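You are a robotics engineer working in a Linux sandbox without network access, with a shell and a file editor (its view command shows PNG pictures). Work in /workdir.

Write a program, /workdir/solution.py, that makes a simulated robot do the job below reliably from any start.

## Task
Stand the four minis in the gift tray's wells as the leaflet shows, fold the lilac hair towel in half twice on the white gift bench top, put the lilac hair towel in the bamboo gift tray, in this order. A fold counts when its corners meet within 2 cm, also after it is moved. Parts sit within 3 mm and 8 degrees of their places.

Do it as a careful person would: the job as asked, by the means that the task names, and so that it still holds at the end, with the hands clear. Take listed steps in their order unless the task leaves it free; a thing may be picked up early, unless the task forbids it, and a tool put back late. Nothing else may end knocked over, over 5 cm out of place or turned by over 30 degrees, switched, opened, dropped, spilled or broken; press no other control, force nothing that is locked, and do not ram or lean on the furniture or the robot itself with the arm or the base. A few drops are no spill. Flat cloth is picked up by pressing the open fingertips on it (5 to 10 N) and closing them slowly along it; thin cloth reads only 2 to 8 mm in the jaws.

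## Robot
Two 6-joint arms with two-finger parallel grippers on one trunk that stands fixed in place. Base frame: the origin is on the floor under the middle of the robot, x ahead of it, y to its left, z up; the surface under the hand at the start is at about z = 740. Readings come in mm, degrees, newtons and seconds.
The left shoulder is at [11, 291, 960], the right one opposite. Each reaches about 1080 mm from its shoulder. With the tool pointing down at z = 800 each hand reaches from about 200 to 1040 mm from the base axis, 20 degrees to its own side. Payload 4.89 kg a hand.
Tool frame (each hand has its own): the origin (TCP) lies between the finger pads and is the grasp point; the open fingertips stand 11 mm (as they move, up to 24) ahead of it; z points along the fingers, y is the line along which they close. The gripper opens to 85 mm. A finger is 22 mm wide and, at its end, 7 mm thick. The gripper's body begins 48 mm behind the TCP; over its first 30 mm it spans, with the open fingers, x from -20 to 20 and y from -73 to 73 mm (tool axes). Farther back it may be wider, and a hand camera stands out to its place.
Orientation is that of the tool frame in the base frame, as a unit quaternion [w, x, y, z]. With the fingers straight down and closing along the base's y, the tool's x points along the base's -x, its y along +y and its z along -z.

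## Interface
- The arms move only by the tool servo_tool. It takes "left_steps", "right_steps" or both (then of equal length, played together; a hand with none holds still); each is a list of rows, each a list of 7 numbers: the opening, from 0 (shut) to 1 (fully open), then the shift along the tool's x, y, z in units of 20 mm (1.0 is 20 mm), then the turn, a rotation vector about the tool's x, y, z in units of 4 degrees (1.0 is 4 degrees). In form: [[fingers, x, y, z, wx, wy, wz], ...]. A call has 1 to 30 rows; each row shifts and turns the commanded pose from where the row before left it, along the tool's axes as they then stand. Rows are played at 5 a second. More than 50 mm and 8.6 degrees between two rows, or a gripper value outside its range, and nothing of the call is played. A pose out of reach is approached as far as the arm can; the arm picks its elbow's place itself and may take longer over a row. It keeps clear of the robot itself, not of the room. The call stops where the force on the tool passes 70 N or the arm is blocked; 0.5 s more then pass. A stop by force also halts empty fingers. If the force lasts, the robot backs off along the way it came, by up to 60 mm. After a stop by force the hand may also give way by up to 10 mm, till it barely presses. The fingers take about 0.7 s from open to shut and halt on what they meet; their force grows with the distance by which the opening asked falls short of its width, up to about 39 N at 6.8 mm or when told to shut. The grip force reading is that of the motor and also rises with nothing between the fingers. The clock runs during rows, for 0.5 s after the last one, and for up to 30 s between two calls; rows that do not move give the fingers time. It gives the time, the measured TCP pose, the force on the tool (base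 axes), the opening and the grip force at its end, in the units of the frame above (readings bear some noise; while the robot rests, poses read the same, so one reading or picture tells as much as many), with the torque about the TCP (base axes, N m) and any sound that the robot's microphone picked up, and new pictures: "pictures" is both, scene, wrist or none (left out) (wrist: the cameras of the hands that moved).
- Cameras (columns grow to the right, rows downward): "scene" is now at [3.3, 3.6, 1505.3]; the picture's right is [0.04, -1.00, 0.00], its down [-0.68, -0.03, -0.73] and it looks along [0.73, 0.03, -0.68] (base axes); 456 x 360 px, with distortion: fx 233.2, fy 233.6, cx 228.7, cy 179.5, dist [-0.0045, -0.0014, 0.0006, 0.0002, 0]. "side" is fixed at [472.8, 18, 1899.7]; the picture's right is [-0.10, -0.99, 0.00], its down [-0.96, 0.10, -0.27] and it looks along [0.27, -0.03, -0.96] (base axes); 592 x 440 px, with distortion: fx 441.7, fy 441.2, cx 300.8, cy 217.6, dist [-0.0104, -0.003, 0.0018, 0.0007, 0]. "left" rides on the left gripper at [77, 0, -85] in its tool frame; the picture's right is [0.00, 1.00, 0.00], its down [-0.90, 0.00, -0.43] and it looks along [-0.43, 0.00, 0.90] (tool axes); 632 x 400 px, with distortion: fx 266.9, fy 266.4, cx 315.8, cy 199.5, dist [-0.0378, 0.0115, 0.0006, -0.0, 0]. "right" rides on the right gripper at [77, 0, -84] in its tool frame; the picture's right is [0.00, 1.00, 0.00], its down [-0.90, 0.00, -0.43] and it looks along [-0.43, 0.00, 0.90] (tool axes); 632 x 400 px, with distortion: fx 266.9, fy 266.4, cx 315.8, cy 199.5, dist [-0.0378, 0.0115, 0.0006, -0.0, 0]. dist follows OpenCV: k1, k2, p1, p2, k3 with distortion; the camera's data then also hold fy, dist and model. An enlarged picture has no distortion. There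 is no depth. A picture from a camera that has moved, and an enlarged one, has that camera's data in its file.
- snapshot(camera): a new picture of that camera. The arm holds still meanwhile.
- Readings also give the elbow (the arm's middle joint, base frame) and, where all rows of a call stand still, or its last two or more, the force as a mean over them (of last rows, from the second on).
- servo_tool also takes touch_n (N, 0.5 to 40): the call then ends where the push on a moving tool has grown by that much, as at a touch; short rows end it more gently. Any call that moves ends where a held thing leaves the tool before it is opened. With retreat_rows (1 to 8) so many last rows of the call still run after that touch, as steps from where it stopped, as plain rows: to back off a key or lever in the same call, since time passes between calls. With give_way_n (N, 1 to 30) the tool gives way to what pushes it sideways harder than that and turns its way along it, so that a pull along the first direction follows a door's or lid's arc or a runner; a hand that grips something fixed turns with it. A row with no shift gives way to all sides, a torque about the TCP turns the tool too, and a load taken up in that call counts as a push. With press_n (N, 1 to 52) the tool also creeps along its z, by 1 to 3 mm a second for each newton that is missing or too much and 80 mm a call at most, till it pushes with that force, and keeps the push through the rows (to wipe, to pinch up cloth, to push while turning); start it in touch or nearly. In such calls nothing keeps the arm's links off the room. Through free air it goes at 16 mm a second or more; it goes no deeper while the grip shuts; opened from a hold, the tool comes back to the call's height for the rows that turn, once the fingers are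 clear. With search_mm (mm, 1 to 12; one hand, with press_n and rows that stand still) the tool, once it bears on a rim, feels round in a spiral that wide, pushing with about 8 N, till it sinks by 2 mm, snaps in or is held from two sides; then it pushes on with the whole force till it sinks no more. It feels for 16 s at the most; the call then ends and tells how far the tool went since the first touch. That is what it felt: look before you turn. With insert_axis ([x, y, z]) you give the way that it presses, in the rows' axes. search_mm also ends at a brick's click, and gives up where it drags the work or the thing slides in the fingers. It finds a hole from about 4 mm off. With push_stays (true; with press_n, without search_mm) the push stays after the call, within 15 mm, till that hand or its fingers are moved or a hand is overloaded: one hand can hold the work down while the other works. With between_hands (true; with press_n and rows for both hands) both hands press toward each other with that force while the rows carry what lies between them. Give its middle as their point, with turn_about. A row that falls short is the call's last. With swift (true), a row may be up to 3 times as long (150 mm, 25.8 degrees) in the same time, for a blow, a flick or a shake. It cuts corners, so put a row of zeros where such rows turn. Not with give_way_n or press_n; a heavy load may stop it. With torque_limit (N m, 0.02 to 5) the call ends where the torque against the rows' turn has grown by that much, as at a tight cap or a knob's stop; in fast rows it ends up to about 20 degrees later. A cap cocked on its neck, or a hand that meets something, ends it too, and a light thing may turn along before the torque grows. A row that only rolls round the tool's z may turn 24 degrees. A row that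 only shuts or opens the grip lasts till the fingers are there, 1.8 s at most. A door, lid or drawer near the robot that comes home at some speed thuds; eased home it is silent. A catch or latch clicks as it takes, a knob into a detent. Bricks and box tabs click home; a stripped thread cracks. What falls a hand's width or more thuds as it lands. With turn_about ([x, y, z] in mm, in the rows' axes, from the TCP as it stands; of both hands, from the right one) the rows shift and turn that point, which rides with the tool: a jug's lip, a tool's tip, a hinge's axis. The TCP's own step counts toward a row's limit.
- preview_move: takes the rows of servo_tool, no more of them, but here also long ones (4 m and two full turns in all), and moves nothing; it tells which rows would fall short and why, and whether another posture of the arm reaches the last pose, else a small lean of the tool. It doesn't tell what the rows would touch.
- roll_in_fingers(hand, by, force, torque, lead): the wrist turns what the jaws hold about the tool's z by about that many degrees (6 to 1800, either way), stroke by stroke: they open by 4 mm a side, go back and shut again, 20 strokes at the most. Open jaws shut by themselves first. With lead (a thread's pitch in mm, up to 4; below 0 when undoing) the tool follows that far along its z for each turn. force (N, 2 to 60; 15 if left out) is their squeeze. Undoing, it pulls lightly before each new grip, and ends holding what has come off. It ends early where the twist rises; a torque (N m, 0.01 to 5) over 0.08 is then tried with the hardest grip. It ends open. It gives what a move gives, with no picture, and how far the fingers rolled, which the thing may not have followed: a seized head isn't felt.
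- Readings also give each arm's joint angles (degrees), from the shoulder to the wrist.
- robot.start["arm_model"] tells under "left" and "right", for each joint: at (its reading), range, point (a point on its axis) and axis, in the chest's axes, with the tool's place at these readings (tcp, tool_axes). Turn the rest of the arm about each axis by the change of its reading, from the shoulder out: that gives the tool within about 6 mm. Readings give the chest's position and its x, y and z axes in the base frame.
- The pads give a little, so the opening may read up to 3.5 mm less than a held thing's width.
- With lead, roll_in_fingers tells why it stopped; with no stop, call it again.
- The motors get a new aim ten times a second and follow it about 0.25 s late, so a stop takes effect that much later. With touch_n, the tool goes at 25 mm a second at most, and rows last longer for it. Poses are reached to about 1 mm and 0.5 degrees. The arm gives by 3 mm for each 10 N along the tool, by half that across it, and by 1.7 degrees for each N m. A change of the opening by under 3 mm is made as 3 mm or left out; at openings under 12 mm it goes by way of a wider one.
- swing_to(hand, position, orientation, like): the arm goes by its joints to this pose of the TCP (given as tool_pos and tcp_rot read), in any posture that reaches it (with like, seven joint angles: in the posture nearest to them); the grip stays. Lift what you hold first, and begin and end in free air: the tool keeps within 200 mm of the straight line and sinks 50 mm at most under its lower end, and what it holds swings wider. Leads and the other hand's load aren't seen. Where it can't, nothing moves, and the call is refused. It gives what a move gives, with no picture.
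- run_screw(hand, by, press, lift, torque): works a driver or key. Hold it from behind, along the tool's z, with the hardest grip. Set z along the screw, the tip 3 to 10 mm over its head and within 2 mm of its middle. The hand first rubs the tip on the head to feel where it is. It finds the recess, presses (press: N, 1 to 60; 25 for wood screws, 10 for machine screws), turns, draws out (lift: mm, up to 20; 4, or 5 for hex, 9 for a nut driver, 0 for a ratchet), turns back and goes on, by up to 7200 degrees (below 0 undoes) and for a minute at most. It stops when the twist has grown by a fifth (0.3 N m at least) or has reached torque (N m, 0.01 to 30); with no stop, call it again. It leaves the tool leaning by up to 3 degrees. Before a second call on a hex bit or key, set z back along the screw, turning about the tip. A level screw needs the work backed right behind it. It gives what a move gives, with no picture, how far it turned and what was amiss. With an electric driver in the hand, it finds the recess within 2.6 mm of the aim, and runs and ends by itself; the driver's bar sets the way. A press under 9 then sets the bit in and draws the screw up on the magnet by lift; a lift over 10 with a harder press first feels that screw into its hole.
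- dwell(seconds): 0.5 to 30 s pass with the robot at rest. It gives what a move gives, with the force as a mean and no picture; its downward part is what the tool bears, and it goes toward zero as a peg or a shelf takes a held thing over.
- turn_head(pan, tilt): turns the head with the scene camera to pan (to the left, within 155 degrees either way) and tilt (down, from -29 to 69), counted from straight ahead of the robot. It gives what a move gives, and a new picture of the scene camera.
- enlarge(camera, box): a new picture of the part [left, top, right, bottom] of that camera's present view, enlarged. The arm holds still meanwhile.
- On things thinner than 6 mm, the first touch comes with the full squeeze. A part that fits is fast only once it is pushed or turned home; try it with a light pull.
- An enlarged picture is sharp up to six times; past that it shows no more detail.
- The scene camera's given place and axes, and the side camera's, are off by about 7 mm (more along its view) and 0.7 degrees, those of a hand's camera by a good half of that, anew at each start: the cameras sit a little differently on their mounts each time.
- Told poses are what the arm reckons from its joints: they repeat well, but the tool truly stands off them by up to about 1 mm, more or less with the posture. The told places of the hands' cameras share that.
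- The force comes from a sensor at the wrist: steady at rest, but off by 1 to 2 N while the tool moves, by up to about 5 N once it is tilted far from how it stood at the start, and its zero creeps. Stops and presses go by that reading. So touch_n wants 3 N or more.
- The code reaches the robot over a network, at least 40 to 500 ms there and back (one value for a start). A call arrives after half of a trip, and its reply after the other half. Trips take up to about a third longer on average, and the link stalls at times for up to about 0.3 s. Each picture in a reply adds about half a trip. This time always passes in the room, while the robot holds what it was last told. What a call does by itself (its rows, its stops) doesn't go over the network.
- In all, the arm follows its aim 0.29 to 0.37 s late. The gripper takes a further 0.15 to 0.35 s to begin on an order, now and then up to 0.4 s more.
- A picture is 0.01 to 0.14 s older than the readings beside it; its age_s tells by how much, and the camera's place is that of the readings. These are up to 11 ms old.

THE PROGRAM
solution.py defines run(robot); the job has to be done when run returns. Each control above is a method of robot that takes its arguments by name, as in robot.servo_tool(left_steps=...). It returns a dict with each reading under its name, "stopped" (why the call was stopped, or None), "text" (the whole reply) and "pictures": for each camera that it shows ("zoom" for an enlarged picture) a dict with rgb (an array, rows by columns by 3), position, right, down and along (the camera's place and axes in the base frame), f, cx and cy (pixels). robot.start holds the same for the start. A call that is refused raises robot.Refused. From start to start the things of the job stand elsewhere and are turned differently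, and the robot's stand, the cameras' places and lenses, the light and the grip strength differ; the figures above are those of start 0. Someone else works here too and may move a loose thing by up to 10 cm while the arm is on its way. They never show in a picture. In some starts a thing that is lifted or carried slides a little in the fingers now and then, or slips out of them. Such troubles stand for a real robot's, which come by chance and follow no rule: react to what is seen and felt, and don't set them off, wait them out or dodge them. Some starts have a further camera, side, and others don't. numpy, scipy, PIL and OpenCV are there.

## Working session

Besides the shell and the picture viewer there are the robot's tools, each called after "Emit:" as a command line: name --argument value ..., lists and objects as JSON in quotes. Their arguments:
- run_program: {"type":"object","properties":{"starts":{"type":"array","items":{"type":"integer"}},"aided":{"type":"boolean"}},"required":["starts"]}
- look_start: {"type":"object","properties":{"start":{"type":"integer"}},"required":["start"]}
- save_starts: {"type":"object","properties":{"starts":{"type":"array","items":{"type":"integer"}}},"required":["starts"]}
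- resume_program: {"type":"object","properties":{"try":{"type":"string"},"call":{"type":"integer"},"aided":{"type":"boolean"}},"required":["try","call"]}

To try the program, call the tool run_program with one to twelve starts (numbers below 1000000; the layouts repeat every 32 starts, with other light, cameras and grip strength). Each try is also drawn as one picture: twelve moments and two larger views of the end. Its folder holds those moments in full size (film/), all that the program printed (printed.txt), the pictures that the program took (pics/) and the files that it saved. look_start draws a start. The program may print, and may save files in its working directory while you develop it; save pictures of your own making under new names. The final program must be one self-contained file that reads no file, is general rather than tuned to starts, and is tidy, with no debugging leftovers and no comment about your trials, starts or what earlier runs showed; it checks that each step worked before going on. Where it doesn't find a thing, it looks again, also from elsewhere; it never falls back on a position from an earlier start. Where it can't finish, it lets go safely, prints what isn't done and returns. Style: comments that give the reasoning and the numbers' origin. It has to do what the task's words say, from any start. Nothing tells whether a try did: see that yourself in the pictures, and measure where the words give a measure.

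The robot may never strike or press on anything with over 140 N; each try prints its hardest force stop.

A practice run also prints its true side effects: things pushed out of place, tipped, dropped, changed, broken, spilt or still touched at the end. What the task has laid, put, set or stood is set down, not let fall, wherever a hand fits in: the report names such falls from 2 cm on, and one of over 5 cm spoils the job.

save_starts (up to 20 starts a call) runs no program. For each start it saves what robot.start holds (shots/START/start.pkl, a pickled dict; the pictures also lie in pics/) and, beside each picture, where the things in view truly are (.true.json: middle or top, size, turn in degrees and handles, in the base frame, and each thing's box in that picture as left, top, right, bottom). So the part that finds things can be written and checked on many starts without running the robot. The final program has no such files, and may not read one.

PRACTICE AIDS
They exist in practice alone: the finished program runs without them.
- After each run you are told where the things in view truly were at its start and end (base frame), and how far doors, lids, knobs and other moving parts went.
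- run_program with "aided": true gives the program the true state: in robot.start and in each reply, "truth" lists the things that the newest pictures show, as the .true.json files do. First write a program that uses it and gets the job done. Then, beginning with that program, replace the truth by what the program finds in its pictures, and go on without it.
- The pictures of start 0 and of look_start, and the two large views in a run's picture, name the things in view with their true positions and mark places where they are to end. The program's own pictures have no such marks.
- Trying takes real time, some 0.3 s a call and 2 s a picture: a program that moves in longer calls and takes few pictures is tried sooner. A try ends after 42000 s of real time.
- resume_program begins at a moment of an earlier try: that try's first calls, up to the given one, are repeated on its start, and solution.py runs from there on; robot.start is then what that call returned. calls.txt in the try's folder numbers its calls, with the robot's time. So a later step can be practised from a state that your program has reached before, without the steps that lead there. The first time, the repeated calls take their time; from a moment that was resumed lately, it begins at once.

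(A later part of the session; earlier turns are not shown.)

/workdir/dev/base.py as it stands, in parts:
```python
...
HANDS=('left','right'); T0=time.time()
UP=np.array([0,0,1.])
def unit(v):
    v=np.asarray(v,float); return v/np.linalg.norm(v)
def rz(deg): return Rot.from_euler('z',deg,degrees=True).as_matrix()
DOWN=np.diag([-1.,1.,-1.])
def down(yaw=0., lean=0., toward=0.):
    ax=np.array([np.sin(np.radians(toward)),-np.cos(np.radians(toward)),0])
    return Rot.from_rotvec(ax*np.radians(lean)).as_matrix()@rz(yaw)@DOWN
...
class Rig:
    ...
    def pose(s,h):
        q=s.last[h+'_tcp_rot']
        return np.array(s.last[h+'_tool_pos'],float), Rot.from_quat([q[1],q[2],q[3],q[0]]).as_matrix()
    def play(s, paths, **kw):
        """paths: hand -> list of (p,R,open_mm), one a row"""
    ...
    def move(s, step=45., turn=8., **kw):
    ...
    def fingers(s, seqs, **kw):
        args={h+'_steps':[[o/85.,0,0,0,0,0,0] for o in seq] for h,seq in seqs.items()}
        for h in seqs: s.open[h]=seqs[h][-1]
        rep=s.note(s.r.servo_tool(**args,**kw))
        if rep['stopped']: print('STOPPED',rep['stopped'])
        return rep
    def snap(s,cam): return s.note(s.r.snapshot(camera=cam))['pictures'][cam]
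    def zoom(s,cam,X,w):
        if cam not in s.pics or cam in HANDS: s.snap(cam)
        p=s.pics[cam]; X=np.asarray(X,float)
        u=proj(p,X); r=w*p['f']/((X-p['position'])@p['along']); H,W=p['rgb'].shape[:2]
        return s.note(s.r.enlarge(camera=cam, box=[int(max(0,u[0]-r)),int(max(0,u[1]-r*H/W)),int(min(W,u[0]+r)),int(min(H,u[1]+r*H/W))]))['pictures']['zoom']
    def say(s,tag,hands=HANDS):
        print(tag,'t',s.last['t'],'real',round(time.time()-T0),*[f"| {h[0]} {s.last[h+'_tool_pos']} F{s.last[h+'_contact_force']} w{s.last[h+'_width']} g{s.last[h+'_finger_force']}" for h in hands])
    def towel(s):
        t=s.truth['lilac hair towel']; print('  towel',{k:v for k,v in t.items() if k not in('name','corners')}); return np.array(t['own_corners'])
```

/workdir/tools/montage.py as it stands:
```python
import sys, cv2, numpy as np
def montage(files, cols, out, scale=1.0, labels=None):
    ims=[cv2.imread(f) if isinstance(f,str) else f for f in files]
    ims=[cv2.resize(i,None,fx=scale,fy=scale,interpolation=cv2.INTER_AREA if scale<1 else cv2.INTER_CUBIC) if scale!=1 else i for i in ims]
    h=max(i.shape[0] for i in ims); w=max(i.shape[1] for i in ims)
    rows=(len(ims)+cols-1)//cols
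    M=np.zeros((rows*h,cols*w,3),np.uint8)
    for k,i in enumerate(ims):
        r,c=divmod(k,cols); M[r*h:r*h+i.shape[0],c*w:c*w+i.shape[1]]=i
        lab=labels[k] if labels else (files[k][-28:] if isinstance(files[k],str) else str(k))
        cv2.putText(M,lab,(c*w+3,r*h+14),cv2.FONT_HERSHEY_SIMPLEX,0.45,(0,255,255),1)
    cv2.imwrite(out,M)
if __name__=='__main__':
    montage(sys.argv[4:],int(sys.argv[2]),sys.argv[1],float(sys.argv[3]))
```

Emit:
run_program --starts '[0,3,5,19]' --aided true

```text
start 0: the program ran to its end; ended at 23 s after 17 calls; force stops 0; side effects: none; picture: runs/004_start0/film.png
truly, at the start (base frame, mm): bamboo gift tray middle [812.0, -181.0, 756.0], turned -92.0 degrees; green mini shampoo bottle middle [849.0, -475.0, 784.0], turned -121.0 degrees; orange mini conditioner bottle middle [667.0, -407.0, 784.0], turned -168.0 degrees; brown mini hair oil bottle middle [861.0, -395.0, 774.0], turned 31.0 degrees; pink mini hair mask jar middle [740.0, -463.0, 763.0], turned -19.0 degrees; lilac hair towel middle [841.0, 268.0, 743.0], its own corners [[627.0, 117.0, 743.0], [899.0, 12.0, 743.0], [1058.0, 420.0, 743.0], [779.0, 526.0, 745.0]], 99% lying open; white gift bench top top [910.0, 50.0, 740.0], turned -90.0 degrees; bamboo gift tray top [813.0, -149.0, 746.0], turned -92.0 degrees
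truly, at the end (base frame, mm): bamboo gift tray middle [812.0, -181.0, 756.0], turned -92.0 degrees; green mini shampoo bottle middle [849.0, -475.0, 784.0], turned -121.0 degrees; orange mini conditioner bottle middle [667.0, -407.0, 784.0], turned -168.0 degrees; brown mini hair oil bottle middle [861.0, -395.0, 774.0], turned 31.0 degrees; pink mini hair mask jar middle [740.0, -463.0, 763.0], turned -19.0 degrees; lilac hair towel middle [846.0, 271.0, 747.0], its own corners [[883.0, 59.0, 746.0], [817.0, 57.0, 743.0], [966.0, 451.0, 744.0], [1013.0, 410.0, 750.0]], 53% lying open; white gift bench top top [910.0, 50.0, 740.0], turned -90.0 degrees; bamboo gift tray top [813.0, -149.0, 746.0], turned -92.0 degrees; gift set leaflet middle [1083.0, -216.0, 873.0], turned -85.0 degrees
  towel {'centre': [841.0, 268.0, 743.0], 'top_z': 752.0, 'own_corners': [[627.0, 117.0, 743.0], [899.0, 12.0, 743.0], [1058.0, 420.0, 743.0], [779.0, 526.0, 745.0]], 'lies_open': 0.99}
variant P 30 2
low t 4.1 real 9 | l [783.1, 506.1, 771.2] F[0.1, 0.1, -0.4] w30.2 g0.0 | r [644.3, 128.9, 771.5] F[-0.2, 0.0, -0.1] w29.9 g0.1
pressed t 6.0 real 22 | l [783.1, 505.9, 766.0] F[-1.4, 0.3, 6.7] w30.2 g0.1 | r [644.2, 128.9, 768.0] F[-1.0, -0.8, 6.1] w29.9 g0.8
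pinched t 8.5 real 48 | l [778.4, 492.6, 767.1] F[0.5, 1.4, 5.1] w4.7 g12.1 | r [649.2, 142.7, 768.5] F[-0.1, -1.9, 5.4] w5.8 g7.3
dragged t 11.4 real 80 | l [684.1, 528.1, 787.1] F[0.2, 0.0, 0.3] w4.7 g12.4 | r [556.0, 178.6, 787.3] F[-0.1, 0.1, 0.3] w5.0 g6.7
  towel {'centre': [750.0, 306.0, 745.0], 'top_z': 775.0, 'own_corners': [[549.0, 180.0, 760.0], [805.0, 50.0, 743.0], [962.0, 461.0, 743.0], [675.0, 533.0, 761.0]], 'lies_open': 0.97}
over t 16.5 real 131 | l [941.4, 433.6, 778.1] F[-0.5, 0.1, 0.8] w4.7 g12.5 | r [807.7, 85.5, 778.3] F[-0.2, 0.2, 1.9] w5.0 g6.8
  towel {'centre': [841.0, 272.0, 749.0], 'top_z': 769.0, 'own_corners': [[801.0, 87.0, 751.0], [811.0, 49.0, 743.0], [967.0, 459.0, 744.0], [932.0, 438.0, 752.0]], 'lies_open': 0.43}
opened t 19.6 real 162 | l [941.3, 433.7, 777.6] F[0.0, 0.0, 0.0] w40.3 g0.0 | r [807.5, 85.4, 777.9] F[-0.5, -0.5, 0.9] w40.3 g0.0
  towel {'centre': [842.0, 272.0, 749.0], 'top_z': 778.0, 'own_corners': [[806.0, 98.0, 753.0], [820.0, 61.0, 743.0], [966.0, 447.0, 744.0], [934.0, 443.0, 762.0]], 'lies_open': 0.44}
up t 22.1 real 185 | l [941.2, 434.0, 877.9] F[0.0, -0.1, -0.1] w40.7 g0.1 | r [808.7, 84.7, 877.4] F[0.0, -0.2, -0.4] w40.3 g0.2
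  towel {'centre': [846.0, 271.0, 747.0], 'top_z': 765.0, 'own_corners': [[883.0, 59.0, 746.0], [817.0, 57.0, 743.0], [966.0, 451.0, 744.0], [1013.0, 410.0, 750.0]], 'lies_open': 0.53}
ERR right 60.941085494306414 25.42015143101309 left 58.536353715514224 -21.528940839999642
end t 22.1 real 188 | l [941.2, 434.0, 877.9] F[0.0, -0.1, -0.1] w40.7 g0.1 | r [808.7, 84.7, 877.4] F[0.0, -0.2, -0.4] w40.3 g0.2

start 3: the program ran to its end; ended at 18 s after 17 calls; force stops 0; side effects: none; picture: runs/004_start3/film.png
truly, at the start (base frame, mm): bamboo gift tray middle [816.0, -276.0, 756.0], turned -86.0 degrees; green mini shampoo bottle middle [774.0, -493.0, 784.0], turned -26.0 degrees; orange mini conditioner bottle middle [872.0, -587.0, 784.0], turned -4.0 degrees; brown mini hair oil bottle middle [883.0, -478.0, 774.0], turned 36.0 degrees; pink mini hair mask jar middle [687.0, -556.0, 763.0], turned 136.0 degrees; lilac hair towel middle [873.0, 162.0, 743.0], its own corners [[760.0, -74.0, 743.0], [1049.0, -33.0, 743.0], [988.0, 401.0, 743.0], [693.0, 357.0, 745.0]], 99% lying open; white gift bench top top [910.0, -50.0, 740.0], turned -90.0 degrees; bamboo gift tray top [814.0, -245.0, 746.0], turned -86.0 degrees
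truly, at the end (base frame, mm): bamboo gift tray middle [816.0, -276.0, 756.0], turned -86.0 degrees; green mini shampoo bottle middle [774.0, -493.0, 784.0], turned -26.0 degrees; orange mini conditioner bottle middle [872.0, -587.0, 784.0], turned -4.0 degrees; brown mini hair oil bottle middle [883.0, -478.0, 774.0], turned 36.0 degrees; pink mini hair mask jar middle [687.0, -556.0, 763.0], turned 136.0 degrees; lilac hair towel middle [855.0, 160.0, 746.0], its own corners [[955.0, -44.0, 756.0], [961.0, -46.0, 743.0], [895.0, 388.0, 743.0], [890.0, 384.0, 750.0]], 52% lying open; white gift bench top top [910.0, -50.0, 740.0], turned -90.0 degrees; bamboo gift tray top [814.0, -245.0, 746.0], turned -86.0 degrees; gift set leaflet middle [1086.0, -313.0, 873.0], turned -93.0 degrees
  towel {'centre': [873.0, 162.0, 743.0], 'top_z': 752.0, 'own_corners': [[760.0, -74.0, 743.0], [1049.0, -33.0, 743.0], [988.0, 401.0, 743.0], [693.0, 357.0, 745.0]], 'lies_open': 0.99}
variant N 30 5
low t 4.2 real 10 | l [715.2, 345.3, 771.8] F[-0.1, 0.1, 0.6] w30.4 g0.1 | r [777.7, -55.6, 772.6] F[-1.0, 1.3, 1.5] w30.4 g0.1
pressed t 6.0 real 23 | l [715.3, 345.1, 766.6] F[-1.8, 0.7, 4.7] w30.4 g0.4 | r [778.1, -55.9, 768.2] F[-0.5, 0.9, 1.8] w30.4 g0.0
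pinched t 8.3 real 50 | l [729.7, 346.5, 767.6] F[-2.8, -0.6, 5.9] w8.0 g23.8 | r [792.4, -53.4, 767.2] F[-1.8, -0.2, 6.3] w3.8 g8.8
dragged t 10.6 real 75 | l [631.3, 331.9, 787.6] F[-1.0, -0.6, 0.4] w8.0 g24.1 | r [693.3, -67.9, 787.1] F[0.1, 1.3, 1.2] w3.5 g7.7
  towel {'centre': [784.0, 149.0, 746.0], 'top_z': 772.0, 'own_corners': [[695.0, -85.0, 760.0], [962.0, -46.0, 743.0], [896.0, 388.0, 743.0], [611.0, 331.0, 749.0]], 'lies_open': 0.98}
over t 14.2 real 120 | l [844.8, 363.2, 817.8] F[-0.9, 0.3, 0.5] w8.0 g23.0 | r [897.7, -37.0, 823.4] F[-1.5, 1.5, 0.0] w3.5 g7.3
  towel {'centre': [850.0, 158.0, 755.0], 'top_z': 804.0, 'own_corners': [[899.0, -54.0, 796.0], [961.0, -46.0, 743.0], [895.0, 388.0, 743.0], [824.0, 364.0, 782.0]], 'lies_open': 0.52}
opened t 16.7 real 137 | l [844.7, 363.2, 817.8] F[-0.9, 0.6, 0.7] w40.0 g0.0 | r [897.5, -37.1, 823.3] F[-1.3, 1.2, 0.0] w39.7 g0.1
  towel {'centre': [855.0, 160.0, 746.0], 'top_z': 757.0, 'own_corners': [[955.0, -44.0, 756.0], [961.0, -46.0, 743.0], [895.0, 388.0, 743.0], [890.0, 384.0, 750.0]], 'lies_open': 0.52}
up t 17.9 real 141 | l [850.5, 363.9, 838.1] F[-0.2, 0.6, 0.0] w40.0 g0.1 | r [897.5, -38.4, 826.3] F[-0.9, 0.3, 0.2] w39.7 g0.0
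  towel {'centre': [855.0, 160.0, 746.0], 'top_z': 757.0, 'own_corners': [[955.0, -44.0, 756.0], [961.0, -46.0, 743.0], [895.0, 388.0, 743.0], [890.0, 384.0, 750.0]], 'lies_open': 0.52}
ERR right -5.631110985804792 2.8793383034212203 left -5.544548600100672 -3.202808271052402
end t 17.9 real 143 | l [850.5, 363.9, 838.1] F[-0.2, 0.6, 0.0] w40.0 g0.1 | r [897.5, -38.4, 826.3] F[-0.9, 0.3, 0.2] w39.7 g0.0

start 5: the program crashed; ended at 11 s after 9 calls; force stops 0; side effects: gift towel is still touched; picture: runs/004_start5/film.png
truly, at the start (base frame, mm): bamboo gift tray middle [779.0, -293.0, 756.0], turned -90.0 degrees; green mini shampoo bottle middle [864.0, -547.0, 784.0], turned -151.0 degrees; orange mini conditioner bottle middle [713.0, -571.0, 784.0], turned 143.0 degrees; brown mini hair oil bottle middle [818.0, -492.0, 774.0], turned 11.0 degrees; pink mini hair mask jar middle [946.0, -507.0, 763.0], turned 19.0 degrees; lilac hair towel middle [845.0, 141.0, 743.0], its own corners [[656.0, -40.0, 743.0], [941.0, -104.0, 743.0], [1038.0, 324.0, 743.0], [746.0, 387.0, 745.0]], 99% lying open; white gift bench top top [910.0, -50.0, 740.0], turned -90.0 degrees; bamboo gift tray top [780.0, -261.0, 746.0], turned -90.0 degrees
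truly, at the end (base frame, mm): bamboo gift tray middle [779.0, -293.0, 756.0], turned -90.0 degrees; green mini shampoo bottle middle [864.0, -547.0, 784.0], turned -151.0 degrees; orange mini conditioner bottle middle [713.0, -571.0, 784.0], turned 143.0 degrees; brown mini hair oil bottle middle [818.0, -492.0, 774.0], turned 11.0 degrees; pink mini hair mask jar middle [946.0, -507.0, 763.0], turned 19.0 degrees; lilac hair towel middle [830.0, 160.0, 743.0], its own corners [[658.0, -33.0, 743.0], [951.0, -78.0, 743.0], [1000.0, 359.0, 743.0], [730.0, 388.0, 758.0]], 99% lying open; white gift bench top top [910.0, -50.0, 740.0], turned -90.0 degrees; bamboo gift tray top [780.0, -261.0, 746.0], turned -90.0 degrees
  towel {'centre': [845.0, 141.0, 743.0], 'top_z': 752.0, 'own_corners': [[656.0, -40.0, 743.0], [941.0, -104.0, 743.0], [1038.0, 324.0, 743.0], [746.0, 387.0, 745.0]], 'lies_open': 0.99}
variant N 24 -3
low t 4.3 real 10 | l [751.4, 370.1, 770.7] F[0.1, 0.5, -0.3] w24.8 g0.0 | r [668.1, -27.2, 772.4] F[0.1, 0.0, 0.1] w24.4 g0.1
pressed t 6.1 real 25 | l [751.2, 370.5, 766.5] F[-0.3, 0.0, 6.4] w24.8 g0.1 | r [667.9, -27.6, 766.3] F[-1.2, -0.1, 6.0] w24.4 g0.1
pinched t 8.4 real 47 | l [763.6, 367.4, 769.2] F[-0.6, -1.6, 6.3] w3.2 g23.7 | r [678.6, -29.4, 766.9] F[-1.4, 1.6, 5.4] w0.0 g19.1
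STOPPED stopped in row 3 (right hand): the held thing left the tool; the commanded pose is now the measured one
dragged t 10.3 real 70 | l [727.9, 376.0, 786.0] F[0.2, -0.3, -0.3] w3.2 g23.9 | r [644.6, -22.4, 786.2] F[0.4, -0.1, 0.3] w0.0 g18.7
  towel {'centre': [830.0, 160.0, 743.0], 'top_z': 771.0, 'own_corners': [[658.0, -33.0, 743.0], [951.0, -78.0, 743.0], [1000.0, 359.0, 743.0], [730.0, 388.0, 758.0]], 'lies_open': 0.99}
Traceback (most recent call last):
  File "solution.py", line 103, in run
    g.play({h:[(S[h]+(T[h]-S[h])*(1-np.cos(a))/2+UP*70*np.sin(a),R[h],0) for a in th] for h in HANDS}); g.say('over')
    ~~~~~~^^^^^^^^^^^^^^^^^^^^^^^^^^^^^^^^^^^^^^^^^^^^^^^^^^^^^^^^^^^^^^^^^^^^^^^^^^^^^^^^^^^^^^^^^^^^
  File "solution.py", line 39, in play
    rep=s.note(s.r.servo_tool(**args,**kw))
               ~~~~~~~~~~~~~~^^^^^^^^^^^^^
Refused: row 1 steps farther than a row can; nothing moved

start 19: the program ran to its end; ended at 21 s after 17 calls; force stops 0; side effects: none; picture: runs/004_start19/film.png
truly, at the start (base frame, mm): bamboo gift tray middle [816.0, -275.0, 756.0], turned -92.0 degrees; green mini shampoo bottle middle [920.0, -478.0, 784.0], turned -94.0 degrees; orange mini conditioner bottle middle [836.0, -491.0, 784.0], turned -64.0 degrees; brown mini hair oil bottle middle [782.0, -591.0, 774.0], turned 155.0 degrees; pink mini hair mask jar middle [691.0, -588.0, 763.0], turned -82.0 degrees; lilac hair towel middle [840.0, 191.0, 743.0], its own corners [[709.0, -35.0, 743.0], [1000.0, -18.0, 743.0], [974.0, 420.0, 743.0], [676.0, 399.0, 745.0]], 99% lying open; white gift bench top top [910.0, -50.0, 740.0], turned -90.0 degrees; bamboo gift tray top [818.0, -244.0, 746.0], turned -92.0 degrees
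truly, at the end (base frame, mm): bamboo gift tray middle [816.0, -275.0, 756.0], turned -92.0 degrees; green mini shampoo bottle middle [920.0, -478.0, 784.0], turned -94.0 degrees; orange mini conditioner bottle middle [836.0, -491.0, 784.0], turned -64.0 degrees; brown mini hair oil bottle middle [782.0, -591.0, 774.0], turned 155.0 degrees; pink mini hair mask jar middle [691.0, -588.0, 763.0], turned -82.0 degrees; lilac hair towel middle [804.0, 237.0, 746.0], its own corners [[674.0, 27.0, 743.0], [970.0, 43.0, 743.0], [880.0, 473.0, 743.0], [775.0, 445.0, 772.0]], 76% lying open; white gift bench top top [910.0, -50.0, 740.0], turned -90.0 degrees; bamboo gift tray top [818.0, -244.0, 746.0], turned -92.0 degrees; gift set leaflet middle [1086.0, -325.0, 873.0], turned -88.0 degrees
  towel {'centre': [840.0, 191.0, 743.0], 'top_z': 752.0, 'own_corners': [[709.0, -35.0, 743.0], [1000.0, -18.0, 743.0], [974.0, 420.0, 743.0], [676.0, 399.0, 745.0]], 'lies_open': 0.99}
variant D 36 6
low t 3.6 real 8 | l [693.5, 383.5, 772.5] F[-0.3, 0.5, 0.5] w35.7 g0.0 | r [724.9, -16.1, 773.1] F[-0.3, 0.6, 0.5] w36.3 g0.1
pressed t 5.5 real 21 | l [694.4, 383.4, 765.8] F[-1.3, 0.1, 5.6] w35.7 g0.6 | r [724.6, -16.3, 766.1] F[-1.3, -0.1, 5.5] w36.3 g0.3
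pinched t 8.0 real 45 | l [708.0, 372.2, 767.1] F[0.1, 1.3, 4.1] w6.0 g7.5 | r [736.5, -2.9, 767.2] F[-1.0, -2.0, 7.5] w0.0 g27.8
dragged t 10.8 real 83 | l [608.3, 364.7, 788.0] F[0.6, -0.1, -0.1] w4.5 g35.4 | r [637.2, -9.5, 786.8] F[0.1, 0.0, -0.1] w0.0 g27.8
  towel {'centre': [782.0, 216.0, 744.0], 'top_z': 771.0, 'own_corners': [[705.0, -29.0, 743.0], [989.0, 48.0, 743.0], [860.0, 467.0, 743.0], [606.0, 367.0, 754.0]], 'lies_open': 1.0}
over t 14.6 real 123 | l [775.5, 411.4, 846.8] F[0.1, -0.2, -0.2] w4.5 g34.7 | r [849.9, 43.1, 846.6] F[-0.3, -0.1, -0.3] w0.0 g28.1
  towel {'centre': [805.0, 237.0, 751.0], 'top_z': 830.0, 'own_corners': [[674.0, 27.0, 743.0], [970.0, 43.0, 743.0], [881.0, 473.0, 743.0], [773.0, 414.0, 813.0]], 'lies_open': 0.75}
opened t 17.7 real 150 | l [775.1, 411.1, 846.8] F[0.0, -0.3, 0.1] w40.5 g0.1 | r [849.8, 43.1, 846.8] F[-0.4, 0.6, 0.0] w39.9 g0.0
  towel {'centre': [804.0, 237.0, 746.0], 'top_z': 772.0, 'own_corners': [[674.0, 27.0, 743.0], [970.0, 43.0, 743.0], [880.0, 473.0, 743.0], [775.0, 445.0, 772.0]], 'lies_open': 0.76}
up t 19.8 real 158 | l [794.2, 416.2, 854.6] F[0.0, -0.1, -0.4] w40.5 g0.1 | r [851.4, 42.9, 847.2] F[0.6, 0.3, 0.3] w39.9 g0.0
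  towel {'centre': [804.0, 237.0, 746.0], 'top_z': 772.0, 'own_corners': [[674.0, 27.0, 743.0], [970.0, 43.0, 743.0], [880.0, 473.0, 743.0], [775.0, 445.0, 772.0]], 'lies_open': 0.76}
ERR right -287.6039224198772 71.80517953950996 left -108.59050769814014 4.135412658994012
end t 19.8 real 160 | l [794.2, 416.2, 854.6] F[0.0, -0.1, -0.4] w40.5 g0.1 | r [851.4, 42.9, 847.2] F[0.6, 0.3, 0.3] w39.9 g0.0
```

```bash
cd /workdir; ls -l --time-style=full-iso runs/*/printed.txt
```

```text
-rw-r--r-- 1 agent agent 2500 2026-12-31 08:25:32.868252886 +0000 runs/002_start0/printed.txt
-rw-r--r-- 1 agent agent 3389 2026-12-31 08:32:09.916235055 +0000 runs/003_start0/printed.txt
-rw-r--r-- 1 agent agent 2075 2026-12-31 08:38:05.172219100 +0000 runs/004_start0/printed.txt
-rw-r--r-- 1 agent agent 2073 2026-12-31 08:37:43.084220092 +0000 runs/004_start19/printed.txt
-rw-r--r-- 1 agent agent 2084 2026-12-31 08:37:24.280220937 +0000 runs/004_start3/printed.txt
-rw-r--r-- 1 agent agent 1920 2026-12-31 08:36:17.433868536 +0000 runs/004_start5/printed.txt
```

```bash
cd /workdir && python3 tools/montage.py scratch/m.png 4 0.75 $(ls runs/004_start0/pics/*.png runs/004_start3/pics/*.png | grep -v 000_ | grep zoom) $(ls runs/004_start5/pics/*zoom.png runs/004_start19/pics/*zoom.png | head -4) $(ls runs/004_start0/pics/*left.png | tail -1) $(ls runs/004_start3/pics/*left.png | tail -1)
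```

```text
(no output)
```

View /workdir/scratch/m.png

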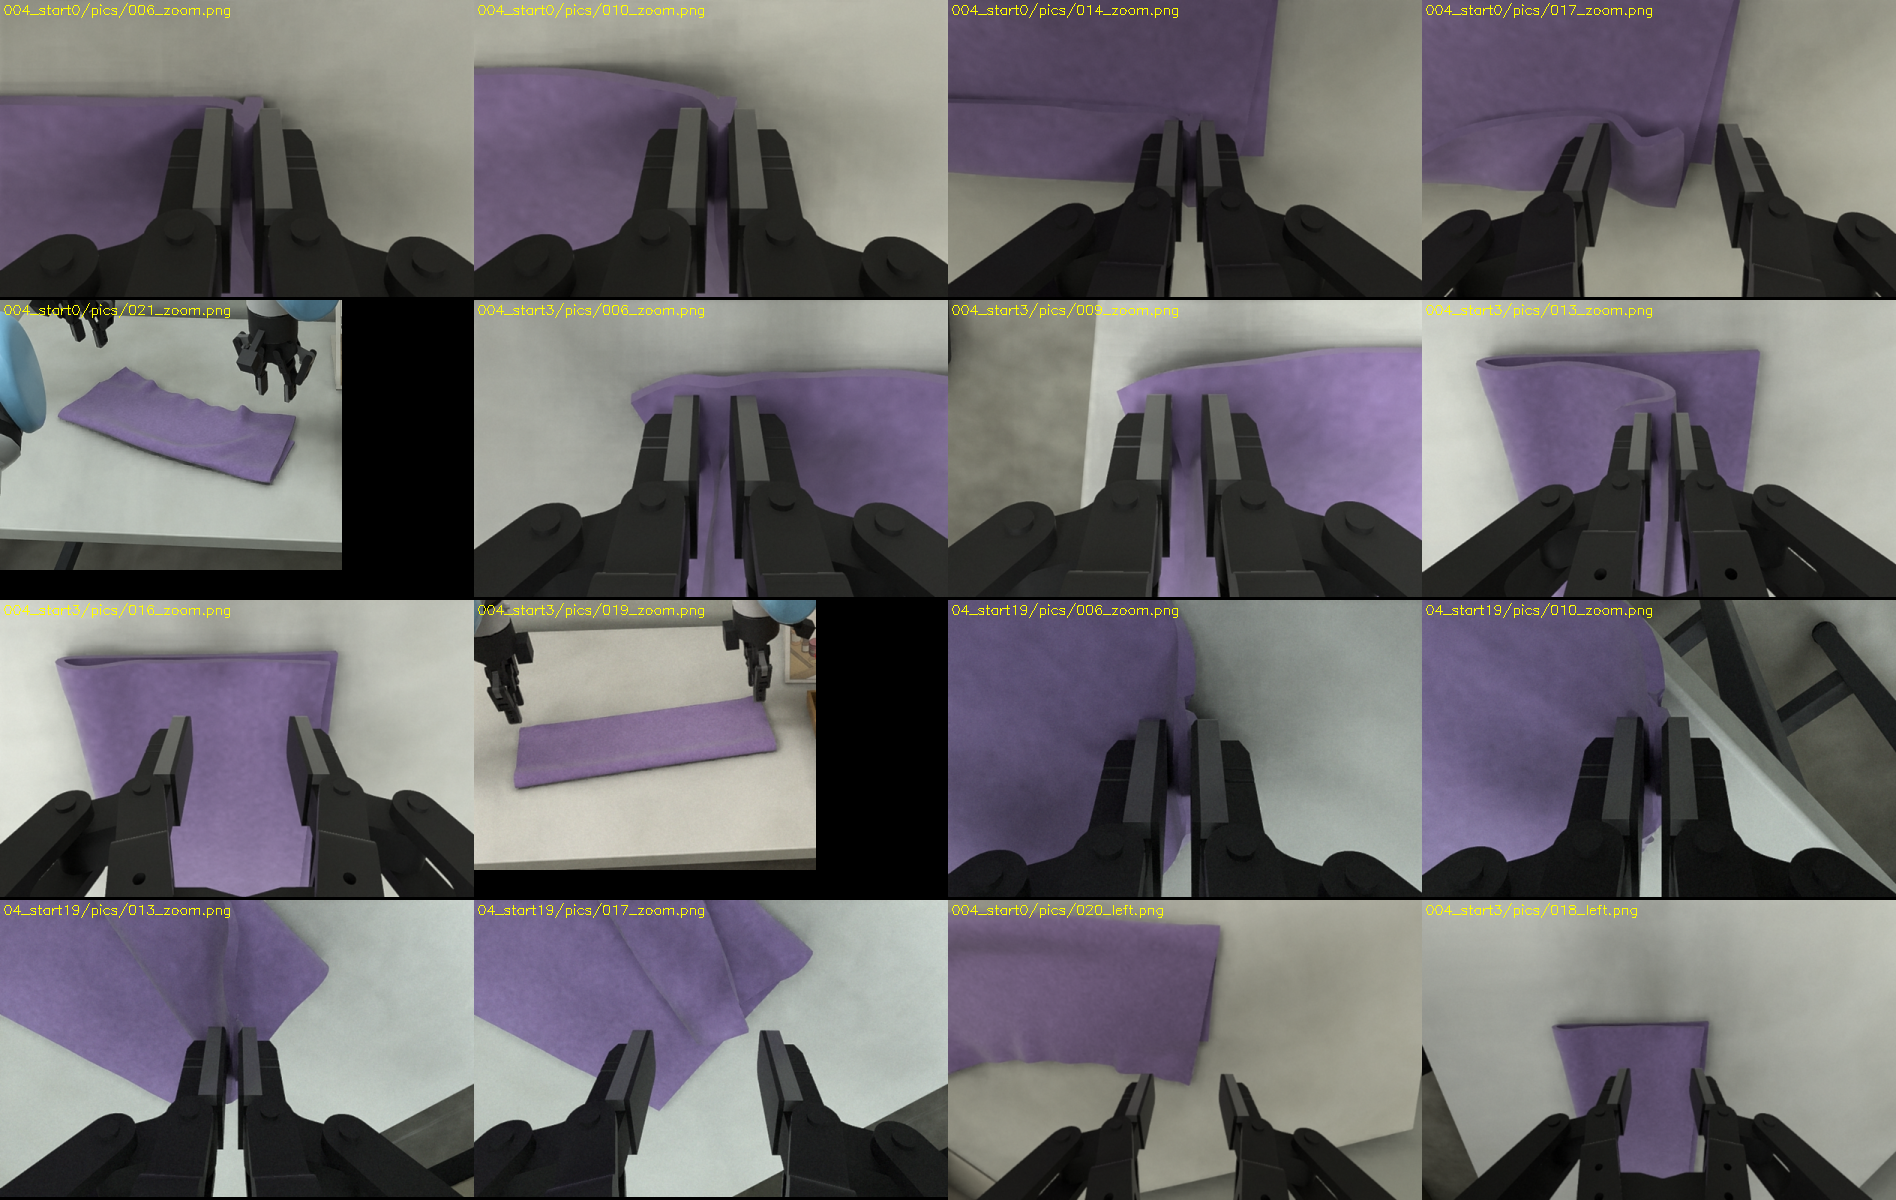

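```bash
cd /workdir && python3 - <<'EOF'
s=open('dev/base.py').read()
s=s.replace("UP=np.array([0,0,1.])","""UP=np.array([0,0,1.])
_print=print
def print(*a):
    with open('log.txt','a') as f: _print(*a,file=f)""")
s=s.replace("""print('  towel',{k:v for k,v in t.items() if k not in('name','corners')})""","""print('  towel',np.array(t['own_corners']).astype(int).tolist(),t['top_z'],t['lies_open'],{k:v for k,v in t.items() if k not in('name','corners','own_corners','top_z','lies_open','centre')})""")
open('dev/base.py','w').write(s)
EOF
cat > dev/e3.py <<'EOF'
def ang(v): return np.degrees(np.arctan2(v[1],v[0]))
def closing(d, tilt=0., prefer=0.):
    """tool closing along d; tilt>0 lowers the outer finger"""
    y=min((ang(d)+90+k*180 for k in range(-3,3)),key=lambda a:abs(a-prefer))
    return Rot.from_rotvec(np.cross(d,UP)*np.radians(tilt)).as_matrix()@down(y)
def pinch(g, spots, W, outer, z, press=7, follow=1.0):
    P={h:(e+d*(outer+W/2))*[1,1,0]+[0,0,z] - R[:,2]*22 for h,(e,d,R) in spots.items()}
    g.move(**{h:[(P[h]+[0,0,110],spots[h][2],W),(P[h],)] for h in spots}); g.say('low',spots)
    g.fingers({h:[W]*5 for h in spots},press_n=press); g.say('pressed',spots)
    n=int(W/5)
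    g.play({h:[(g.pose(h)[0]+spots[h][1]*follow*W/2*min(i,n)/n,g.pose(h)[1],W*(1-min(i,n)/n)) for i in range(1,n+3)] for h in spots},press_n=press); g.say('pinched',spots)
def fold1(g,back=70,zrel=798):
    C=g.towel(); nr,fr,fl,nl=C
    u=unit((fr-nr+fl-nl)*[1,1,0]); v=np.cross(UP,u)
    R={'left':closing(u,0,-90),'right':closing(u,0,90)}
    pinch(g,{'left':(nl-v*18,u,R['left']),'right':(nr+v*18,u,R['right'])},40,3,750)
    edge=g.truth['white gift bench top_top']['top'][0]-300
    span=np.linalg.norm(g.pose('left')[0]-g.pose('right')[0]); ym=(fr[1]+fl[1])/4+(nr[1]+nl[1])/4
    S={h:np.array([edge+30-105,ym+span/2*sg,790]) for h,sg in zip(HANDS,(1,-1))}
    R={'left':down(-90),'right':down(90)}
    g.move(**{h:[(g.pose(h)[0]+[0,0,20],),(S[h],R[h])] for h in HANDS},step=30); g.say('dragged')
    g.snap('scene'); C=g.towel()
    mid=(C[1]+C[2])/2; v2=unit((C[2]-C[1])*[1,1,0]); u2=np.cross(v2,UP)
    T={h:(mid+v2*span/2*sg-u2*back)*[1,1,0]+[0,0,zrel] for h,sg in zip(HANDS,(1,-1))}
    th=np.linspace(0,np.pi,15)[1:]
    g.play({h:[(S[h]+(T[h]-S[h])*(1-np.cos(a))/2+UP*65*np.sin(a),R[h],0) for a in th] for h in HANDS}); g.say('over')
    g.snap('left'); g.towel()
    g.fingers({h:[15,30,40] for h in HANDS})
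    g.move(left=(T['left']+[0,0,100],),right=(T['right']+[0,0,100],),step=30)
    g.move(left=(T['left']+[-50,0,120],down(0)),right=([600,-300,950],down(0)))
    g.zoom('scene',mid-u*70,300); C=g.towel()
    print('ERR1',np.round([(C[0]-C[1])@u2,(C[0]-C[1])@v2,(C[3]-C[2])@u2,(C[3]-C[2])@v2]))
    return C,u2,v2
def run(robot):
    g=Rig(robot)
    var={841:0,873:1,845:2,840:3,859:4,810:5}[int(g.truth['lilac hair towel']['centre'][0])]
    C,u,v=fold1(g)
    W,outer,tilt,side=[(45,3,0,65),(45,-10,5,65),(60,3,0,65),(60,-10,4,50),(45,3,0,35),(60,-10,0,65)][var]
    print('variant',W,outer,tilt,side)
    e=(C[2]+C[3])/2-u*side; R=closing(-v,tilt,0)
    pinch(g,{'left':(e,-v,R)},W,outer,756)
    S=g.pose('left')[0]; T=((C[0]+C[1])/2-u*side+v*(W+outer+28))*[1,1,0]+[0,0,805]
    th=np.linspace(0,np.pi,19)[1:]
    path=[(S+(T-S)*(1-np.cos(a))/2+UP*125*np.sin(a),R,0) for a in th]
    g.play({'left':path[:6]},pictures='wrist'); g.say('mid',['left']); g.zoom('scene',g.pose('left')[0]-[0,50,80],180); g.towel()
    g.play({'left':path[6:]},pictures='wrist'); g.say('over',['left']); g.towel()
    g.fingers({'left':[15,30,45]})
    g.move(left=[(T+[0,0,100],),([600,450,950],)])
    g.zoom('scene',T+[0,50,-50],180); C=g.towel()
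    print('ERR2',np.round((C-C[1])@np.array([u,v]).T).tolist())
    W,outer,tilt,side=[(60,3,0,65),(60,-12,8,65),(80,3,0,65),(80,-12,6,50),(45,-12,10,50),(60,-12,15,65)][var]
    print('variant',W,outer,tilt,side)
    e=C[np.argmin(C@v)]; e=e+u*((C[1]-e)@u-side); R=closing(v,tilt,0)
    pinch(g,{'right':(e,v,R)},W,outer,768,press=8)
    g.snap('right')
    S=g.pose('right')[0]
    g.move(right=[(S+[0,0,40]+v*10,),(S+[0,0,140]+v*40,),(S+[0,0,230]+v*40,)],step=25); g.say('lifted',['right'])
    g.zoom('scene',g.pose('right')[0]-[0,0,110],180); g.towel()
EOF
cat dev/base.py dev/e3.py > solution.py
```

```text
(no output)
```

Emit:
run_program --starts '[0,3,5,19,4,7]' --aided true

```text
start 0: the program ran to its end; ended at 59 s after 26 calls; force stops 0; side effects: gift towel is still touched; picture: runs/005_start0/film.png
truly, at the start (base frame, mm): bamboo gift tray middle [812.0, -181.0, 756.0], turned -92.0 degrees; green mini shampoo bottle middle [849.0, -475.0, 784.0], turned -121.0 degrees; orange mini conditioner bottle middle [667.0, -407.0, 784.0], turned -168.0 degrees; brown mini hair oil bottle middle [861.0, -395.0, 774.0], turned 31.0 degrees; pink mini hair mask jar middle [740.0, -463.0, 763.0], turned -19.0 degrees; lilac hair towel middle [841.0, 268.0, 743.0], its own corners [[627.0, 117.0, 743.0], [899.0, 12.0, 743.0], [1058.0, 420.0, 743.0], [779.0, 526.0, 745.0]], 99% lying open; white gift bench top top [910.0, 50.0, 740.0], turned -90.0 degrees; bamboo gift tray top [813.0, -149.0, 746.0], turned -92.0 degrees
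truly, at the end (base frame, mm): bamboo gift tray middle [812.0, -181.0, 756.0], turned -92.0 degrees; green mini shampoo bottle middle [849.0, -475.0, 784.0], turned -121.0 degrees; orange mini conditioner bottle middle [667.0, -407.0, 784.0], turned -168.0 degrees; brown mini hair oil bottle middle [861.0, -395.0, 774.0], turned 31.0 degrees; pink mini hair mask jar middle [740.0, -463.0, 763.0], turned -19.0 degrees; lilac hair towel middle [720.0, 154.0, 869.0], its own corners [[783.0, 138.0, 952.0], [639.0, 102.0, 771.0], [789.0, 172.0, 1004.0], [776.0, 131.0, 950.0]], 10% lying open; white gift bench top top [910.0, 50.0, 740.0], turned -90.0 degrees; bamboo gift tray top [813.0, -149.0, 746.0], turned -92.0 degrees

start 3: the program ran to its end; ended at 53 s after 26 calls; force stops 0; side effects: gift towel is still touched; picture: runs/005_start3/film.png
truly, at the start (base frame, mm): bamboo gift tray middle [816.0, -276.0, 756.0], turned -86.0 degrees; green mini shampoo bottle middle [774.0, -493.0, 784.0], turned -26.0 degrees; orange mini conditioner bottle middle [872.0, -587.0, 784.0], turned -4.0 degrees; brown mini hair oil bottle middle [883.0, -478.0, 774.0], turned 36.0 degrees; pink mini hair mask jar middle [687.0, -556.0, 763.0], turned 136.0 degrees; lilac hair towel middle [873.0, 162.0, 743.0], its own corners [[760.0, -74.0, 743.0], [1049.0, -33.0, 743.0], [988.0, 401.0, 743.0], [693.0, 357.0, 745.0]], 99% lying open; white gift bench top top [910.0, -50.0, 740.0], turned -90.0 degrees; bamboo gift tray top [814.0, -245.0, 746.0], turned -86.0 degrees
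truly, at the end (base frame, mm): bamboo gift tray middle [816.0, -276.0, 756.0], turned -86.0 degrees; green mini shampoo bottle middle [774.0, -493.0, 784.0], turned -26.0 degrees; orange mini conditioner bottle middle [872.0, -587.0, 784.0], turned -4.0 degrees; brown mini hair oil bottle middle [883.0, -478.0, 774.0], turned 36.0 degrees; pink mini hair mask jar middle [687.0, -556.0, 763.0], turned 136.0 degrees; lilac hair towel middle [740.0, 48.0, 849.0], its own corners [[715.0, 31.0, 998.0], [893.0, 3.0, 774.0], [838.0, 32.0, 857.0], [722.0, 31.0, 1005.0]], 15% lying open; white gift bench top top [910.0, -50.0, 740.0], turned -90.0 degrees; bamboo gift tray top [814.0, -245.0, 746.0], turned -86.0 degrees

start 5: the program ran to its end; ended at 54 s after 26 calls; force stops 0; side effects: gift towel is still touched; picture: runs/005_start5/film.png
truly, at the start (base frame, mm): bamboo gift tray middle [779.0, -293.0, 756.0], turned -90.0 degrees; green mini shampoo bottle middle [864.0, -547.0, 784.0], turned -151.0 degrees; orange mini conditioner bottle middle [713.0, -571.0, 784.0], turned 143.0 degrees; brown mini hair oil bottle middle [818.0, -492.0, 774.0], turned 11.0 degrees; pink mini hair mask jar middle [946.0, -507.0, 763.0], turned 19.0 degrees; lilac hair towel middle [845.0, 141.0, 743.0], its own corners [[656.0, -40.0, 743.0], [941.0, -104.0, 743.0], [1038.0, 324.0, 743.0], [746.0, 387.0, 745.0]], 99% lying open; white gift bench top top [910.0, -50.0, 740.0], turned -90.0 degrees; bamboo gift tray top [780.0, -261.0, 746.0], turned -90.0 degrees
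truly, at the end (base frame, mm): bamboo gift tray middle [779.0, -293.0, 756.0], turned -90.0 degrees; green mini shampoo bottle middle [864.0, -547.0, 784.0], turned -151.0 degrees; orange mini conditioner bottle middle [713.0, -571.0, 784.0], turned 143.0 degrees; brown mini hair oil bottle middle [818.0, -492.0, 774.0], turned 11.0 degrees; pink mini hair mask jar middle [946.0, -507.0, 763.0], turned 19.0 degrees; lilac hair towel middle [740.0, 57.0, 795.0], its own corners [[721.0, -55.0, 770.0], [797.0, -57.0, 743.0], [873.0, 72.0, 744.0], [729.0, 58.0, 974.0]], 26% lying open; white gift bench top top [910.0, -50.0, 740.0], turned -90.0 degrees; bamboo gift tray top [780.0, -261.0, 746.0], turned -90.0 degrees

start 19: the program ran to its end; ended at 59 s after 26 calls; force stops 0; side effects: gift towel is still touched; picture: runs/005_start19/film.png
truly, at the start (base frame, mm): bamboo gift tray middle [816.0, -275.0, 756.0], turned -92.0 degrees; green mini shampoo bottle middle [920.0, -478.0, 784.0], turned -94.0 degrees; orange mini conditioner bottle middle [836.0, -491.0, 784.0], turned -64.0 degrees; brown mini hair oil bottle middle [782.0, -591.0, 774.0], turned 155.0 degrees; pink mini hair mask jar middle [691.0, -588.0, 763.0], turned -82.0 degrees; lilac hair towel middle [840.0, 191.0, 743.0], its own corners [[709.0, -35.0, 743.0], [1000.0, -18.0, 743.0], [974.0, 420.0, 743.0], [676.0, 399.0, 745.0]], 99% lying open; white gift bench top top [910.0, -50.0, 740.0], turned -90.0 degrees; bamboo gift tray top [818.0, -244.0, 746.0], turned -92.0 degrees
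truly, at the end (base frame, mm): bamboo gift tray middle [816.0, -275.0, 756.0], turned -92.0 degrees; green mini shampoo bottle middle [920.0, -478.0, 784.0], turned -94.0 degrees; orange mini conditioner bottle middle [836.0, -491.0, 784.0], turned -64.0 degrees; brown mini hair oil bottle middle [782.0, -591.0, 774.0], turned 155.0 degrees; pink mini hair mask jar middle [691.0, -588.0, 763.0], turned -82.0 degrees; lilac hair towel middle [724.0, 85.0, 889.0], its own corners [[739.0, 80.0, 987.0], [795.0, 99.0, 783.0], [807.0, 75.0, 993.0], [729.0, 78.0, 997.0]], 9% lying open; white gift bench top top [910.0, -50.0, 740.0], turned -90.0 degrees; bamboo gift tray top [818.0, -244.0, 746.0], turned -92.0 degrees

start 4: the program ran to its end; ended at 49 s after 26 calls; force stops 0; side effects: gift towel is still touched; picture: runs/005_start4/film.png
truly, at the start (base frame, mm): bamboo gift tray middle [802.0, -175.0, 756.0], turned -89.0 degrees; green mini shampoo bottle middle [720.0, -432.0, 784.0], turned 107.0 degrees; orange mini conditioner bottle middle [626.0, -440.0, 784.0], turned 168.0 degrees; brown mini hair oil bottle middle [633.0, -258.0, 774.0], turned 172.0 degrees; pink mini hair mask jar middle [884.0, -466.0, 763.0], turned 173.0 degrees; lilac hair towel middle [859.0, 282.0, 743.0], its own corners [[689.0, 83.0, 743.0], [979.0, 48.0, 743.0], [1032.0, 483.0, 743.0], [735.0, 516.0, 745.0]], 99% lying open; white gift bench top top [910.0, 100.0, 740.0], turned -90.0 degrees; bamboo gift tray top [801.0, -144.0, 746.0], turned -89.0 degrees
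truly, at the end (base frame, mm): bamboo gift tray middle [802.0, -175.0, 756.0], turned -89.0 degrees; green mini shampoo bottle middle [720.0, -432.0, 784.0], turned 107.0 degrees; orange mini conditioner bottle middle [626.0, -440.0, 784.0], turned 168.0 degrees; brown mini hair oil bottle middle [633.0, -258.0, 774.0], turned 172.0 degrees; pink mini hair mask jar middle [884.0, -466.0, 763.0], turned 173.0 degrees; lilac hair towel middle [734.0, 214.0, 806.0], its own corners [[724.0, 147.0, 992.0], [740.0, 245.0, 809.0], [690.0, 295.0, 743.0], [674.0, 254.0, 748.0]], 17% lying open; white gift bench top top [910.0, 100.0, 740.0], turned -90.0 degrees; bamboo gift tray top [801.0, -144.0, 746.0], turned -89.0 degrees

start 7: the program ran to its end; ended at 52 s after 26 calls; force stops 0; side effects: gift towel is still touched; picture: runs/005_start7/film.png
truly, at the start (base frame, mm): bamboo gift tray middle [790.0, -183.0, 756.0], turned -91.0 degrees; green mini shampoo bottle middle [658.0, -434.0, 784.0], turned 149.0 degrees; orange mini conditioner bottle middle [906.0, -366.0, 784.0], turned 152.0 degrees; brown mini hair oil bottle middle [955.0, -451.0, 774.0], turned 136.0 degrees; pink mini hair mask jar middle [885.0, -470.0, 763.0], turned 60.0 degrees; lilac hair towel middle [810.0, 273.0, 743.0], its own corners [[627.0, 86.0, 743.0], [914.0, 31.0, 743.0], [996.0, 462.0, 743.0], [702.0, 515.0, 745.0]], 99% lying open; white gift bench top top [910.0, 50.0, 740.0], turned -90.0 degrees; bamboo gift tray top [791.0, -152.0, 746.0], turned -91.0 degrees
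truly, at the end (base frame, mm): bamboo gift tray middle [790.0, -183.0, 756.0], turned -91.0 degrees; green mini shampoo bottle middle [658.0, -434.0, 784.0], turned 149.0 degrees; orange mini conditioner bottle middle [906.0, -366.0, 784.0], turned 152.0 degrees; brown mini hair oil bottle middle [955.0, -451.0, 774.0], turned 136.0 degrees; pink mini hair mask jar middle [885.0, -470.0, 763.0], turned 60.0 degrees; lilac hair towel middle [722.0, 199.0, 830.0], its own corners [[784.0, 139.0, 985.0], [790.0, 130.0, 968.0], [781.0, 252.0, 757.0], [780.0, 211.0, 749.0]], 19% lying open; white gift bench top top [910.0, 50.0, 740.0], turned -90.0 degrees; bamboo gift tray top [791.0, -152.0, 746.0], turned -91.0 degrees
```

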